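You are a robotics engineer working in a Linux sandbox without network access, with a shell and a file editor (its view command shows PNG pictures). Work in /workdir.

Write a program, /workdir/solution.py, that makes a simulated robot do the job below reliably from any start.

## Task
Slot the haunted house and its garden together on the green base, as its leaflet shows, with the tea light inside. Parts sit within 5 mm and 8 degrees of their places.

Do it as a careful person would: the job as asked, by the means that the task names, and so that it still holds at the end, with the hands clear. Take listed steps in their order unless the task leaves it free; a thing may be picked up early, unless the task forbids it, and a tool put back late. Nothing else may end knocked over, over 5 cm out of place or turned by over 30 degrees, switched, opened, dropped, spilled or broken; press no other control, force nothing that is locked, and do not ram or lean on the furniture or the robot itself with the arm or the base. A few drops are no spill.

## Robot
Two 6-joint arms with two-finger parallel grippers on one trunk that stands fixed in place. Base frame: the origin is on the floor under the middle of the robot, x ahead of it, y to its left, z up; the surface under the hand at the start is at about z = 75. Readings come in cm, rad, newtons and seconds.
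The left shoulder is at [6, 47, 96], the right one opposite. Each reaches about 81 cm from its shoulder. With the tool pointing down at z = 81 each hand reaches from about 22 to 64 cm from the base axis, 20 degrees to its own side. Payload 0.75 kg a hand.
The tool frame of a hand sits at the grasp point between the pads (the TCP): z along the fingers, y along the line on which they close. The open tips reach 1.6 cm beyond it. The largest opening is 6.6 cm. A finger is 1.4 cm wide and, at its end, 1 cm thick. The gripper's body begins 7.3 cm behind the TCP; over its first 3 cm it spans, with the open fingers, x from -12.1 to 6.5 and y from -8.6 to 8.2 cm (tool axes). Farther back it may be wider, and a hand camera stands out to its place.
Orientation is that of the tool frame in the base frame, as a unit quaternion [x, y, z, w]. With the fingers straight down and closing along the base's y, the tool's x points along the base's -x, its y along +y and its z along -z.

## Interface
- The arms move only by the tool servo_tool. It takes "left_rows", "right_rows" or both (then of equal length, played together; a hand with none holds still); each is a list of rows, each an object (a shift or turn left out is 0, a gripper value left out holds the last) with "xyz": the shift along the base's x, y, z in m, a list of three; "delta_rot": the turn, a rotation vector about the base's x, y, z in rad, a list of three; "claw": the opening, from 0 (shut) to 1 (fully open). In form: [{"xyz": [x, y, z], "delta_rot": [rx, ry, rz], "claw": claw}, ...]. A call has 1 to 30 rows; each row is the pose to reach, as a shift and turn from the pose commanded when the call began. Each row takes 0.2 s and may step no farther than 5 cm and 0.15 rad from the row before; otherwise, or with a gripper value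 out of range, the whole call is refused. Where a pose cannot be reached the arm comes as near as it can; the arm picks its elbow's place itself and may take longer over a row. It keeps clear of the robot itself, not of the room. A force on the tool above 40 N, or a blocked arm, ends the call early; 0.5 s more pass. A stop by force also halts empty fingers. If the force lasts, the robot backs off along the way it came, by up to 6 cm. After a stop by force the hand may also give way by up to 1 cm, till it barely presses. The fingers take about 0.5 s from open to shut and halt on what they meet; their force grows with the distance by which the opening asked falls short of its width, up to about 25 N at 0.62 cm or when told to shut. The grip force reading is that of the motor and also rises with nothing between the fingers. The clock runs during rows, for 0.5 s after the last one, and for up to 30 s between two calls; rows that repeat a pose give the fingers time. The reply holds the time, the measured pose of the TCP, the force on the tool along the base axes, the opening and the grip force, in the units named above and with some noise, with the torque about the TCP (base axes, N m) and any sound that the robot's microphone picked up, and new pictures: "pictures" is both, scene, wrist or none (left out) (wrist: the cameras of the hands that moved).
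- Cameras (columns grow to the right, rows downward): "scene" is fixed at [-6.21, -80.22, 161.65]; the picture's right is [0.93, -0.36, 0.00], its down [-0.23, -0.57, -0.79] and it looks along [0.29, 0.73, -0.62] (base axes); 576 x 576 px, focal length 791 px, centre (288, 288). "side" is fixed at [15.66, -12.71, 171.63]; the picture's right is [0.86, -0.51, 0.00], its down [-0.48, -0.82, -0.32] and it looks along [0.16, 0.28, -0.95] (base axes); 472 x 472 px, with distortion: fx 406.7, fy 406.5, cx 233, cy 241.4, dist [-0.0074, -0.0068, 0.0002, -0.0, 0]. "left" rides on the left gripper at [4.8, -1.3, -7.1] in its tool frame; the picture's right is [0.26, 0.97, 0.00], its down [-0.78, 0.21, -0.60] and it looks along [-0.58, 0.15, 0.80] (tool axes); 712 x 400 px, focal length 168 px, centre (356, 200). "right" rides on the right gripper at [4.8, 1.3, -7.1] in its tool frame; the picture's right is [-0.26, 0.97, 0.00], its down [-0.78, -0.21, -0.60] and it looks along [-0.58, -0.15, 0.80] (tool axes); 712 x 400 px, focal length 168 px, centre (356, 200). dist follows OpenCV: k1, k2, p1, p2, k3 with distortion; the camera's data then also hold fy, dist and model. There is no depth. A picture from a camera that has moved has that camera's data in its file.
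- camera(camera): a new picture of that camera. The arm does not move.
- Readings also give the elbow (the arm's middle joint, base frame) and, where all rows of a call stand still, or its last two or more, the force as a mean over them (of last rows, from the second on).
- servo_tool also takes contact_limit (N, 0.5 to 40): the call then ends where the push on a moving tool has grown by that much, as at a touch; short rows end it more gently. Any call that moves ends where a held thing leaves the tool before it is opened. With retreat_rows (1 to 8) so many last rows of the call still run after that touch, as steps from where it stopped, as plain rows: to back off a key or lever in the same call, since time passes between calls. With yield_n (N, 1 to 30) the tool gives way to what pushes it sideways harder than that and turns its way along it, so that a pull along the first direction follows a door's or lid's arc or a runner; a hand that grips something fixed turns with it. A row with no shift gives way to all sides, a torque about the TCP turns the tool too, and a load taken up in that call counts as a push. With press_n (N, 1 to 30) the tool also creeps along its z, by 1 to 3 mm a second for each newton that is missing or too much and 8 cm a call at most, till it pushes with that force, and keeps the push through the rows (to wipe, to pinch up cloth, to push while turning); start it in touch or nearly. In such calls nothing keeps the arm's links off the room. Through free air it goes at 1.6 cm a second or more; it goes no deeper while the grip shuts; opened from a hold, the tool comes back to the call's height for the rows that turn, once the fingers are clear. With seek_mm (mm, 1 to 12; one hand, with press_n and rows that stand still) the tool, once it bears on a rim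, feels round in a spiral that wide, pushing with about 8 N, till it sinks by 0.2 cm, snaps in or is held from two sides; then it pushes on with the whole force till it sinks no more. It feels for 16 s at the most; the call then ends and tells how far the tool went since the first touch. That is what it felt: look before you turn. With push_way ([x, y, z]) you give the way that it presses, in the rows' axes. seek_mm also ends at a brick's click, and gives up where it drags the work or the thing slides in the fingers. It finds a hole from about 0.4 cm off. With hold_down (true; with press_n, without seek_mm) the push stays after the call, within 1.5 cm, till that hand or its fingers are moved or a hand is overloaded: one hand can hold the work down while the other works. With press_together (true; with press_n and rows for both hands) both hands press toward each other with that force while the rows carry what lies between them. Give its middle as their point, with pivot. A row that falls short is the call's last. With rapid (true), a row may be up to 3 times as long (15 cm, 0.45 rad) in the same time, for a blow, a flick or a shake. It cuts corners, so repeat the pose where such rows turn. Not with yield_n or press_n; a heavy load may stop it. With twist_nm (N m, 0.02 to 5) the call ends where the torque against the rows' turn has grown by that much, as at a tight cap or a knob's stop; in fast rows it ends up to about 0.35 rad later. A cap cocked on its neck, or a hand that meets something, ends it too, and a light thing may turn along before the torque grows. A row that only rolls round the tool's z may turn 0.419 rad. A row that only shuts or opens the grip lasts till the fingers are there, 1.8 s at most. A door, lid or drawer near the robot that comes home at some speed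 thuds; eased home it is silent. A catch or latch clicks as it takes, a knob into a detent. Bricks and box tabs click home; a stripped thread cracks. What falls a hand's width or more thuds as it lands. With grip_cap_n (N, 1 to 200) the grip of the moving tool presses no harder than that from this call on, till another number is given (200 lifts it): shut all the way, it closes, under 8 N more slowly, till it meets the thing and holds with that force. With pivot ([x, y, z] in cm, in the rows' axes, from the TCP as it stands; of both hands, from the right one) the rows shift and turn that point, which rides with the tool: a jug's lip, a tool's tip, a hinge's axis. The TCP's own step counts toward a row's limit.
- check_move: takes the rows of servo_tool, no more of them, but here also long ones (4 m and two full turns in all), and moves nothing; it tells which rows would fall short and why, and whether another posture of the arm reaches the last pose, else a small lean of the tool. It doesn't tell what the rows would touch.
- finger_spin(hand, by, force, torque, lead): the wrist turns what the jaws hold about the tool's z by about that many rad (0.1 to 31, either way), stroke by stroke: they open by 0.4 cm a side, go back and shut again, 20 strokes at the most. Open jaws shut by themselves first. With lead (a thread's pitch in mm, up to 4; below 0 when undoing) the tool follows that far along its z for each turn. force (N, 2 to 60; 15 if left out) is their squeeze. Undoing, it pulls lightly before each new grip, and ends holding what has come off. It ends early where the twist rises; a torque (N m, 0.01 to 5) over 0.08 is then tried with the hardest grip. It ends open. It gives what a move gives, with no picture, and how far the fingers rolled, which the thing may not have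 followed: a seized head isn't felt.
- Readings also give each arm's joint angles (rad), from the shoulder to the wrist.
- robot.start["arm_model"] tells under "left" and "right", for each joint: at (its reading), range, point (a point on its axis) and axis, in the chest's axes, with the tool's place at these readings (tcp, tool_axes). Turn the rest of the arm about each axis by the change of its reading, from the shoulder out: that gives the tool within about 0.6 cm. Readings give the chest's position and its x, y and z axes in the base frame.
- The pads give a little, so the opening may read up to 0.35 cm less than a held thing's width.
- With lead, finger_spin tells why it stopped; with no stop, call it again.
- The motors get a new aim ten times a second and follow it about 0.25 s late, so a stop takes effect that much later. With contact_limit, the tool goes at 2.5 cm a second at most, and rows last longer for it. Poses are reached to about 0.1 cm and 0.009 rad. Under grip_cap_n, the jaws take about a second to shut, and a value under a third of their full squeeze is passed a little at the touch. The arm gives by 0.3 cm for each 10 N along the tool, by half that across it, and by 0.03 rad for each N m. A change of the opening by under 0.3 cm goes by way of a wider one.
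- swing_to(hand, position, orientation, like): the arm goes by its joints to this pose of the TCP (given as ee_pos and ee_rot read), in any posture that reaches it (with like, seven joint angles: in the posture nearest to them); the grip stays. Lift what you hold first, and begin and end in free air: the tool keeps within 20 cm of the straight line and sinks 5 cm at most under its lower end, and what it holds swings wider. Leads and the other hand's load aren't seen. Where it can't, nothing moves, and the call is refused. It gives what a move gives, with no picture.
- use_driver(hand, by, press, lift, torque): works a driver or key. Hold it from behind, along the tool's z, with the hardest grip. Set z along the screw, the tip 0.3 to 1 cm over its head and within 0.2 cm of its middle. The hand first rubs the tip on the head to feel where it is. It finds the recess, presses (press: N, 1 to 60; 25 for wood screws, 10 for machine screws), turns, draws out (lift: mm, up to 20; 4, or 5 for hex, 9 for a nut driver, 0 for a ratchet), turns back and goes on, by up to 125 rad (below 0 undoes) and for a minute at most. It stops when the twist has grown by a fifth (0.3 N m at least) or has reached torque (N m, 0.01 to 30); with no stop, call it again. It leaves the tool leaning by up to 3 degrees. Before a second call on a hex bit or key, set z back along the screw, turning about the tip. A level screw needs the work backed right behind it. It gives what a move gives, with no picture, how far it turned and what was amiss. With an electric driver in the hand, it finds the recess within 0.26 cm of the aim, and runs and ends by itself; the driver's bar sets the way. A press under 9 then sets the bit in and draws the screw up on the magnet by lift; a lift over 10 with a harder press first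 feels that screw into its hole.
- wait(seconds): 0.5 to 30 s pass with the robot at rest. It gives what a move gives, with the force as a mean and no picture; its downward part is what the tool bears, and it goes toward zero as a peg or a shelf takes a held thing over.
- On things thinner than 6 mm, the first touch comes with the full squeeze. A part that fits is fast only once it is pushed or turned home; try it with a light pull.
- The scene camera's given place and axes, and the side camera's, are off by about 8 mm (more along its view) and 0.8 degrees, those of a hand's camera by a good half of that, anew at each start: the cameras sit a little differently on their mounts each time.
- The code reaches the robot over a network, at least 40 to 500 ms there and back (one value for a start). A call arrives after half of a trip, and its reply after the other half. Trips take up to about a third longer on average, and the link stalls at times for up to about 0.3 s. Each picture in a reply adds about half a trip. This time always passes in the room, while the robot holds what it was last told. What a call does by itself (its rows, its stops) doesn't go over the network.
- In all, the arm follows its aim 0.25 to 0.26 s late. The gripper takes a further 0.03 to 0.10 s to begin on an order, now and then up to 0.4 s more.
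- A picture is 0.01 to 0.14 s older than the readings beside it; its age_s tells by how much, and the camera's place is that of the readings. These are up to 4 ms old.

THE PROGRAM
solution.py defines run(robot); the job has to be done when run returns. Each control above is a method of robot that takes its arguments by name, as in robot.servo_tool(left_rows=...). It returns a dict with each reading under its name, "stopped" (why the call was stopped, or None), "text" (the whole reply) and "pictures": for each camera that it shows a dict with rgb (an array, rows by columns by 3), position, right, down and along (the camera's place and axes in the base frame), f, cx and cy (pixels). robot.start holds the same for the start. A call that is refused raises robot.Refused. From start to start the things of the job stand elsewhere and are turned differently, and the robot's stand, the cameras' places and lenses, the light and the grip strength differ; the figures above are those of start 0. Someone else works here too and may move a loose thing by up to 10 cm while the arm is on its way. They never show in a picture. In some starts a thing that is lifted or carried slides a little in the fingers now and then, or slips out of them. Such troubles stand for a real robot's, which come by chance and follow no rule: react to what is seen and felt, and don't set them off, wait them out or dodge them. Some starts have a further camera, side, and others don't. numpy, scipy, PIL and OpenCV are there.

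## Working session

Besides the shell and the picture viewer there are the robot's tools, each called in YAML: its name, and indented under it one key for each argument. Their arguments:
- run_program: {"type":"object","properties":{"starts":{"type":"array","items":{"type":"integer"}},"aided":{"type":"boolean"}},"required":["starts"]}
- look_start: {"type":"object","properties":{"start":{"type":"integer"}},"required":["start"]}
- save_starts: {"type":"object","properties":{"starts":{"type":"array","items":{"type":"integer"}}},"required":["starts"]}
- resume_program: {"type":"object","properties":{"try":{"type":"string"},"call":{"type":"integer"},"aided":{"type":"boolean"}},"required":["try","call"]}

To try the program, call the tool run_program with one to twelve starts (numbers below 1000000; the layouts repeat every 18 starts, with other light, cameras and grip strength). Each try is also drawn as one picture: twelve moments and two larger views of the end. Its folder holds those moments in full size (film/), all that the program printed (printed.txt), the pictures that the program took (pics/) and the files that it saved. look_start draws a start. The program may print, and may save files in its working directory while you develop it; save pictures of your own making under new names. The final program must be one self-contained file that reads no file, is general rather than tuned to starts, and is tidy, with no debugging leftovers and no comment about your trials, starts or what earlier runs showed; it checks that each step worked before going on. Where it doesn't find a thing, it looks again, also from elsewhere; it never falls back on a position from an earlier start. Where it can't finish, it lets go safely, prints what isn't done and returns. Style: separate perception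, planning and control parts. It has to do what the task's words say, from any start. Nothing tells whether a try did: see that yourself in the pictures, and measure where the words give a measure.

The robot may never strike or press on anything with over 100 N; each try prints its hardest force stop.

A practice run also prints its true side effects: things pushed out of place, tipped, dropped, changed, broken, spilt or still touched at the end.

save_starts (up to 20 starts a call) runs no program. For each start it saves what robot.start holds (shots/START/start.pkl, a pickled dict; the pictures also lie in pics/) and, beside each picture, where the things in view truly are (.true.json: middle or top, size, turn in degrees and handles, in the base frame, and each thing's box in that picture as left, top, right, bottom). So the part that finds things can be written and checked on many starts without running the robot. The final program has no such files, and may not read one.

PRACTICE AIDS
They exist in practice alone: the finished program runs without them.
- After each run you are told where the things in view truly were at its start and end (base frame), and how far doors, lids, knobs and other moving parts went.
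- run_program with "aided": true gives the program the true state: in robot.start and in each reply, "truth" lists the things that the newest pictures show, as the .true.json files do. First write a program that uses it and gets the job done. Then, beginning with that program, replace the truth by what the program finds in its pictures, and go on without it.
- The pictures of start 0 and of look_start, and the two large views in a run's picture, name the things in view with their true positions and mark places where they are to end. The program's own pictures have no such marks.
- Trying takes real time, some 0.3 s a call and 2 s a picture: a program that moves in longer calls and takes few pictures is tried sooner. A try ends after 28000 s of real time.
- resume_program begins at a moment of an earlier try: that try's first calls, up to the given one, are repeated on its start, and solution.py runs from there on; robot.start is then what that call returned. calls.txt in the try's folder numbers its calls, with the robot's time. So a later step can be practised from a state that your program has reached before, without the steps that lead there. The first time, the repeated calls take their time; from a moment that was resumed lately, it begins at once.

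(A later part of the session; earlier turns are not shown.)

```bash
            shift, turn = self.miss(side, tool, point)
            if np.linalg.norm(shift * [1, 1, 0.5]) < within and turn < 8 * within:
                return True
            if attempt < tries:
                self.line(side, tool, 0.7)
        return False
EOF
cat > dev/src/m5_job.py <<'EOF'


# ==================================================================================================
# The job
# ==================================================================================================

LEAFLET_BY_RACK = pose(15.8, 23.8, -BOARD)
LOOSE = ("roof", "tea light", "first pumpkin", "second pumpkin")
ATTEMPTS = 7


class Setback(Exception):
    """A step did not work out, and the part has to be looked at afresh."""


def deviation(name, first, second):
    """The distance in cm and the angle in degrees between two poses of a part, apart from its symmetry."""
    shape = SHAPES[name]
    distance = np.linalg.norm(apply(first, shape.centre) - apply(second, shape.centre))
    if shape.round:
        return distance, angle_between(first[:3, 2], second[:3, 2])
    return distance, min(np.degrees(np.linalg.norm(to_twist(inverse(first @ spin) @ second)[3:]))
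                         for spin in spins(name))


class Job:
    """Puts the kit together, part by part, and checks each move in the pictures of both hands."""

    def __init__(self, robot):
        self.world = World(robot.start)
        self.arms = Arms(robot, self.world)
        self.views = []

    # ---- Looking -----------------------------------------------------------------------------

    def look(self, *sides, focus=None):
        """Takes pictures and updates the world from them. Returns whether the part in focus was seen."""
        world, seen = self.world, False
        self.views = self.arms.pictures(sides)
        for view in self.views:
            for name in [view.side, *world.things(), other(view.side)]:
                if name != focus and world.parent.get(name) not in SIDES:
                    sighting = track(world, view, name)
                    if name == "base" and sighting.amount > 80 and sighting.share < 0.55:
                        self.recover_base(view)
        for view in self.views if focus else ():
            seen |= bool(track(world, view, focus))
        return seen

    def recover_base(self, view):
        trial = self.world.copy()
        trial.loosen("base", ON_TABLE)
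        if track(trial, view, "base").share > 0.6:
            self.world.adopt(trial)

    def look_at_load(self, name, *sides):
        """Measures how a part sits in the fingers, where it may have slid. Returns whether it was seen."""
        world = self.world
        pinch = pose(*apply(inverse(world.local[name]), TIP))
        pinch[:3, :3] = world.local[name][:3, :3].T
        across = 2.0 if SHAPES[name].round else 0.3
        world.loosen(name, spread((0.2, 0.01, 0.2), (across, 3, across)), pinch)
        if self.look(*sides, focus=name):
            return True
        trial = world.copy()
        trial.loosen(name, spread((0.6, 0.03, 0.6), (2 * across, 12, 2 * across)), pinch)
        if any([track(trial, view, name) for view in self.views]):
            world.adopt(trial)
            return True
        return False

    def overhead(self, side, x, y, height=104.0):
        """Takes a hand high above a spot, or as near to it as the arm reaches."""
        chain, spot = self.world.chains[side], np.array([x, y, height])
        while (joints := reachable(chain, moved(HAND_DOWN, spot))) is None:
            spot += 0.08 * (chain.forward(parking(chain))[:3, 3] - spot)
        self.go(side, joints, MAX_GAP)

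    def survey(self):
        """Finds the boards, the leaflet and the loose parts, and calibrates the arms on the way."""
        world, views = self.world, []
        for spots in (((31, 26), (31, -16)), ((44, 24), (46, -14)), ((38, 12), (36, -28)), ((30, 40), (36, -4))):
            for side, spot in reversed(list(zip(SIDES, spots))):
                self.overhead(side, *spot)
            self.look(*SIDES)
            views += self.views
            for name in BOARDS:
                if name not in world.local:
                    find(world, views[-4:], name)
            if all(name in world.local for name in BOARDS) and len(views) > 2:
                break
        else:
            raise Setback("the base and the racks were not all found")
        world.put("leaflet", None, world.frame("garden rack") @ LEAFLET_BY_RACK, spread((0.7, 0.7, 0.05), (0.1, 1, 1)))
        for view in views:
            track(world, view, "leaflet")
        for name in LOOSE:
            find(world, views[-4:], name)

    def inspect(self, name, spot):
        """Looks at a spot from two sides and searches it for a part."""
        world, views = self.world, []
        for side in sorted(SIDES * 2, key=lambda side: np.linalg.norm(world.chains[side].shoulder - spot))[:2]:
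            taken = [world.frame(eye(view.side), view)[:3, 3] for view in views]
            chain, now = world.chains[side], world.true_joints(side)
            options = list(viewpoints(world, side, spot, Obstacles(world, side, with_other_arm=False), (50, 68), (19, 26)))

            def cost(joints):
                camera = apply(chain.forward(joints), CAMERA_MOUNT[side][:3, 3])
                apart = min([np.linalg.norm(camera - place) for place in taken] + [14])
                return np.abs(joints - now).max() - apart / 3 + np.linalg.norm(camera - spot) / 7

            if options:
                self.go(side, min(options, key=cost), MAX_GAP)
                self.look(side)
                views += self.views
        return bool(views) and find(world, views, name, spot)

    def search(self, name, last=None):
        """Looks for a part where it last was, and then all over the bench."""
        world = self.world
        world.forget(name)
        spots = [apply(world.frame(board), (x, y, 0)) for x in (-9, 12)
                 for board, y in (("garden rack", -8), ("garden rack", 10), ("base", 5), ("wall rack", 0))]
        if last is not None:
            spots = [np.r_[last[:2], ground(world, last)], *sorted(spots, key=lambda spot: np.linalg.norm(spot - last))]
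        if not any(self.inspect(name, spot) for spot in spots):
            raise Setback("it was not found")

    # ---- Moving ------------------------------------------------------------------------------

    def go(self, side, joints, gap=None):
        """Takes an arm through free air to these joints; the other arm makes way if it has to."""
        world = self.world
        traveller, detours = Traveller(world, side, gap), [parking(world.chains[side])]
        unhindered = Traveller(world, side, gap, with_other_arm=False).clearance(joints)
        stations = traveller.route(joints, detours) if traveller.clearance(joints) >= min(unhindered, FREE) else None
        if stations is None:
            self.park(other(side))
            stations = Traveller(world, side, gap).route(joints, detours)
        if stations is None or not self.arms.travel(side, stations, gap):
            raise Setback("the arm did not get through")

    def park(self, side):
        stations = Traveller(self.world, side).route(parking(self.world.chains[side]))
        if stations is None or not self.arms.travel(side, stations):
            raise Setback("the arm could not make way")

    def make_room(self, side, tool):
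        """Sends the other arm off if it is near a pose that this one is about to take."""
        joints = self.world.chains[side].solve(tool)
        if Obstacles(self.world.supposing(side, joints), other(side)).clearance(
                self.world.true_joints(other(side)), self.world.gaps[other(side)]) < FREE - 0.5:
            self.park(other(side))

    def withdraw(self, side, least=0.0):
        """Lifts a hand straight up into free air."""
        world = self.world
        start = world.frame(side)
        joints = Traveller(world, side, with_other_arm=False).free_above(start, least)
        if joints is not None:
            top = world.chains[side].forward(joints)
            if top[2, 3] - start[2, 3] > 0.2:
                self.arms.line(side, top)

    def check_load(self, name, side):
        if self.world.gaps[side] < max(SHAPES[name].width - 0.7, 0.07):
            raise Setback("it is not in the fingers")

    # ---- Taking and putting ------------------------------------------------------------------

    def take(self, name, transfer):
        """Brings the fingers round a part, shuts them and lifts it clear."""
        world, arms, side = self.world, self.arms, transfer.side
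        grip = inverse(world.frame(name)) @ transfer.source @ transfer.grip
        centre = apply(world.frame(name), SHAPES[name].centre)
        planned = world.frame(name) @ grip

        def tool():
            if SHAPES[name].round:
                return moved(planned, apply(world.frame(name), SHAPES[name].centre) - centre)
            return world.frame(name) @ grip

        def confirm():
            if world.parent[name] is None:
                lay(world, name, world.frame(name), 0.2, 2)
            if not self.look(side, focus=name):
                raise Setback("it is not where it was")

        self.make_room(side, planned)
        self.go(side, Traveller(world, side, opening(name), False).free_above(planned, 2), opening(name))
        confirm()
        top = apply(world.frame(name), SHAPES[name].corners)[:, 2].max() - apply(tool(), TIP)[2]
        arms.settle(side, moved(tool(), (top + 0.6) * UP), within=0.3)
        arms.line(side, tool(), 0.6)
        confirm()
        if not arms.settle(side, tool(), within=0.08) and np.linalg.norm(arms.miss(side, tool(), TIP)[0]) > 0.3:
            raise Setback("the fingers did not get round it")
        arms.grip(side, 0)
        self.check_load(name, side)
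        self.enter_grip(name, side)
        arms.line(side, moved(world.frame(side), 1.6 * UP), 0.4)
        self.withdraw(side)
        self.check_load(name, side)

    def enter_grip(self, name, side):
        """Notes that the fingers hold a part, which they have drawn into their middle."""
        world = self.world
        world.attach(name, side)
        local = world.local[name]
        pinch = pose(*apply(inverse(local), TIP))
        middle = SHAPES[name].centre if SHAPES[name].round else pinch[:3, 3] * [0, 1, 1]
        world.local[name] = moved(local, [0, -apply(local, middle)[1], 0])
        pinch[:3, :3] = local[:3, :3].T
        world.loosen(name, spread((0.1, 0.04, 0.1), (1.5, 3, 1.5)), pinch)

    def watch(self, name, side, tools):
        """Brings the other hand's camera to where it sees a held part at the first of these tool poses."""
        world, helper = self.world, other(side)
        twins = [world.supposing(side, world.chains[side].solve(tool)) for tool in tools]
        obstacles = Obstacles(world, helper)
        for twin in twins:
            obstacles.add_arm(twin, side)
        for joints in best_viewpoints(twins[0], helper, name, obstacles)[:4]:
            stations = Traveller(world, helper, MAX_GAP).route(joints, [parking(world.chains[helper])])
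            if stations is not None:
                self.arms.travel(helper, stations, MAX_GAP)
                return
        self.park(helper)

    def put(self, name, side, place):
        """Carries the held part to a place, lines it up, lowers it in and lets it go."""
        world, arms = self.world, self.arms

        def tool(height):
            return moved(place.frame(world), height * UP) @ inverse(world.local[name])

        self.make_room(side, tool(0))
        self.go(side, Traveller(world, side, with_other_arm=False).free_above(tool(place.entry), 2))
        self.check_load(name, side)
        self.watch(name, side, [tool(place.entry + 0.5), tool(0)])
        for _ in range(4):
            self.line_up(name, side, place, tool)
            if self.lower(name, side, place, tool):
                break
            arms.line(side, moved(world.frame(side), (place.entry + 0.8 - self.height(name, place)) * UP), 0.5)
        else:
            raise Setback("it does not go in")
        self.release(name, side, place)

    def height(self, name, place):
        return self.world.frame(name)[2, 3] - place.frame(self.world)[2, 3]

    def line_up(self, name, side, place, tool):
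        """Brings the part to just above its entry, by turns of looking and correcting."""
        world, arms = self.world, self.arms
        for attempt in range(6):
            self.check_load(name, side)
            self.look_at_load(name, other(side), side)
            foot = apply(world.local[name], [0, 0, SHAPES[name].foot[1]])
            shift, turn = arms.miss(side, tool(place.entry + 0.35), foot)
            if attempt and np.linalg.norm(shift[:2]) < 0.1 and abs(shift[2]) < 0.25 and turn < 1.5:
                return
            if np.linalg.norm(shift[:2]) > 0.5 or turn > 4:
                arms.settle(side, tool(max(self.height(name, place), place.entry + 1.0)), foot, 0.3)
            arms.line(side, tool(place.entry + 0.35), 0.7)
            arms.settle(side, tool(place.entry + 0.35), foot, 0.06, 3)

    def lower(self, name, side, place, tool):
        """Lowers the part in short steps till it goes no further. Returns whether it then sits home."""
        world, arms, stalls = self.world, self.arms, 0
        while stalls < 2 and (height := self.height(name, place)) > -0.6:
            arms.line(side, tool(height - np.clip(height + 0.2, 0.5, 1.2)), 0.3, contact_limit=12)
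            self.check_load(name, side)
            stalls = stalls + 1 if height - self.height(name, place) < 0.12 else 0
            stalls += bool(stalls and self.height(name, place) < 0.15)
        world.loosen("base", spread((0.05, 0.05, 0.005), (0.01, 0.01, 0.2)))
        self.look_at_load(name, other(side), side)
        distance, angle = deviation(name, world.frame(name), place.frame(world))
        return self.height(name, place) < 0.25 and distance < 0.8 and angle < 8

    def release(self, name, side, place):
        world, arms = self.world, self.arms
        self.ease_off(side)
        arms.grip(side, opening(name, releasing=True))
        world.attach(name, place.parent)
        world.loosen(name, spread(0.1, 6 if SHAPES[name].round else 1.5))
        self.withdraw(side, 1.0)
        if not self.look(other(side), side, focus=name):
            raise Setback("it did not stay where it was put")

    def ease_off(self, side):
        self.arms.line(side, moved(self.world.frame(side), 0.15 * UP))

    # ---- The steps ---------------------------------------------------------------------------

    def in_place(self, name):
        if name not in self.world.local or self.world.parent[name] in SIDES:
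            return False
        distance, angle = deviation(name, self.world.within(name, "base"), STEPS[name])
        return distance < 0.4 and angle < 6.5

    def advance(self, name):
        """Moves a part one leg on: to its place, or to where it can be gripped anew."""
        world = self.world
        if name not in world.local:
            self.search(name)
        if world.parent[name] not in SIDES:
            if SHAPES[name].kind == "pumpkin":
                spot = apply(world.frame(name), SHAPES[name].centre)
                self.search(name, spot)
            transfer = plan_transfer(world, name)
            if transfer is None:
                raise Setback("no grip was found for it")
            self.take(name, transfer)
            self.look_at_load(name, transfer.side)
        transfer = plan_transfer(world, name)
        if transfer is None:
            raise Setback("no way was found to put it down")
        self.put(name, transfer.side, transfer.place)

    def recover(self, name):
        """After a setback: frees the hands and finds out where the part is."""
        world = self.world
        if name not in world.local:
            return
        holder, last = world.parent[name], apply(world.frame(name), SHAPES[name].centre)
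        if holder in SIDES:
            try:
                self.check_load(name, holder)
                self.withdraw(holder)
                return
            except Setback:
                world.forget(name)
        for side in SIDES:
            self.withdraw(side)
        self.search(name, last)

    def fit(self, name):
        for _ in range(ATTEMPTS):
            if self.in_place(name):
                return True
            try:
                self.advance(name)
            except Setback as setback:
                print(f"{name}: {setback}")
                self.recover(name)
        return self.in_place(name)

    def run(self):
        self.survey()
        for name in STEPS:
            self.fit(name)
        for side in SIDES:
            self.park(side)


def run(robot):
    Job(robot).run()
EOF
python3 - <<'EOF'
import pickle
st=pickle.load(open('/workdir/runs/008_start6/log.pkl','rb'))
print(st[0].keys());print(st[0]['chest position'])
for o in st:
    if o.get('tag','').startswith('down'): print(o['stopped']);print(o['text'][:900]);print()
EOF
```

```text
dict_keys(['stopped', 'text', 'time_s', 'left_ee_pos', 'left_ee_rot', 'left_wrist_force', 'left_wrist_torque', 'left_finger_gap', 'left_gripper_force', 'left_joint angles', 'left_elbow', 'right_ee_pos', 'right_ee_rot', 'right_wrist_force', 'right_wrist_torque', 'right_finger_gap', 'right_gripper_force', 'right_joint angles', 'right_elbow', 'chest position', 'chest axes', 'pictures', 'arm_model', 'tag'])
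[0.12, 0.08, 96.05]
stopped in row 7 (left hand): the force on the tool changed by as much as was asked; the commanded pose now lies on the row's line, as far along as the tool got
time_s: 105.8
left_ee_pos: [44.46, 20.08, 82.24]
left_ee_rot: [-0.035, 0.999, 0.01, 0.007]
left_wrist_force: [0.0, 0.0, 2.6]
left_wrist_torque: [0.01, -0.1, -0.02]
left_finger_gap: 0.25
left_gripper_force: 24.9
left_joint angles: [0.621, 0.581, 0.0, 1.541, -0.028, 1.019, 0.705]
left_elbow: [23.47, 34.56, 118.04]
right_ee_pos: [32.34, -10.22, 105.55]
right_ee_rot: [0.573, -0.554, -0.415, -0.438]
right_wrist_force: [-0.8, 0.1, 0.5]
right_wrist_torque: [-0.07, 0.02, -0.07]
right_finger_gap: 6.61
right_gripper_force: 0.1
right_joint angles: [0.593, -0.012, 0.0, 2.108, 1.618, 0.915, -2.07]
right_elbow: [10.47, -44.0, 126.14]
left joints allow a turn about the tool's z of: [3.665, -2.269]
chest position: [0.11, 0.08, 96.05]
chest axes: [[1.0, 0.0, 0.0001], [0.0, 1.0, 0.0], [-0.0001, 0.0, 1.0]]
stopped in row 7 (left hand): the force on the tool changed by as much as was asked; the commanded po

stopped in row 5 (left hand): the force on the tool changed by as much as was asked; the commanded pose now lies on the row's line, as far along as the tool got
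time_s: 156.4
left_ee_pos: [44.06, 7.19, 78.51]
left_ee_rot: [-0.04, 0.999, 0.014, 0.001]
left_wrist_force: [-3.5, 3.1, -0.6]
left_wrist_torque: [-0.05, -0.08, -0.02]
left_finger_gap: 0.0
left_gripper_force: 19.7
left_joint angles: [0.817, 0.927, 0.0, 1.012, -0.023, 1.223, 0.902]
left_elbow: [25.13, 27.02, 109.11]
right_ee_pos: [27.59, -24.91, 106.65]
right_ee_rot: [-0.027, 0.999, 0.017, 0.012]
right_wrist_force: [0.3, 0.3, 1.2]
right_wrist_torque: [0.0, 0.04, 0.07]
right_finger_gap: 6.61
right_gripper_force: 0.1
right_joint angles: [0.791, -0.194, 0.0, 1.765, 0.009, 1.531, 0.735]
right_elbow: [5.97, -47.05, 126.69]
left joints allow a turn about the tool's z of: [3.84, -2.094]
chest position: [0.12, 0.08, 96.05]
chest axes: [[1.0, 0.0, 0.0], [0.0, 1.0, 0.0], [0.0, 0.0, 1.0]]
stopped in row 5 (left hand): the force on the tool changed by as much as was asked; the commanded pose now lies 

stopped in row 7 (right hand): the force on the tool changed by as much as was asked; the commanded pose now lies on the row's line, as far along as the tool got
time_s: 227.9
left_ee_pos: [31.4, 9.73, 106.23]
left_ee_rot: [0.543, 0.581, -0.457, 0.398]
left_wrist_force: [0.0, 0.4, -0.2]
left_wrist_torque: [-0.04, 0.0, 0.01]
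left_finger_gap: 6.63
left_gripper_force: 0.0
left_joint angles: [0.604, -0.019, 0.0, 2.094, 1.592, 0.946, -1.899]
left_elbow: [10.32, 44.16, 126.42]
right_ee_pos: [34.27, -20.05, 77.98]
right_ee_rot: [-0.032, 0.999, 0.003, 0.006]
right_wrist_force: [-1.3, -0.2, -0.2]
right_wrist_torque: [0.01, -0.03, 0.06]
right_finger_gap: 2.61
right_gripper_force: 24.6
right_joint angles: [0.759, 0.463, 0.0, 1.946, -0.005, 0.723, 0.698]
right_elbow: [19.73, -33.85, 120.09]
right joints allow a turn about the tool's z of: [2.269, -3.665]
chest position: [0.12, 0.08, 96.05]
chest axes: [[1.0, 0.0, 0.0], [0.0, 1.0, 0.0], [0.0, 0.0, 1.0]]
stopped in row 7 (right hand): the force on the tool changed by as much as was asked; the commanded pose no
```

```bash
cd /workdir; ls; ls dev dev/src runs; wc -l dev/src/*
```

```text
dev
pics
runs
shots
solution.py
start0
dev:
a.png
an2.pkl
an2.py
an3.py
an4.pkl
an4.py
an5.py
b.png
ba0.pkl
ba0.py
c.png
e1.py
e2.py
e3.py
e4.py
e5.py
e6.py
eng.py
fing.py
geo.py
hull.py
lawn0.py
leaf.py
lib0.py
m0.png
m1.png
mont.py
rect0.py
rect1.py
rect2.py
show.py
shown.pkl
src
t1.py
t10.py
t11.py
t12.py
t13.py
t14.py
t15.py
t2.py
t3.py
t4.py
t5.py
t6.py
t7.py
t8.py
t9.py
truth.py
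w6.pkl

dev/src:
m0_geometry.py
m1_models.py
m2_perception.py
m3_planning.py
m4_control.py
m5_job.py

runs:
002_start17
003_start6
004_start13
005_start13
006_start6
007_start6
008_start6
  182 dev/src/m0_geometry.py
  396 dev/src/m1_models.py
  568 dev/src/m2_perception.py
  374 dev/src/m3_planning.py
  129 dev/src/m4_control.py
  359 dev/src/m5_job.py
 2008 total
```

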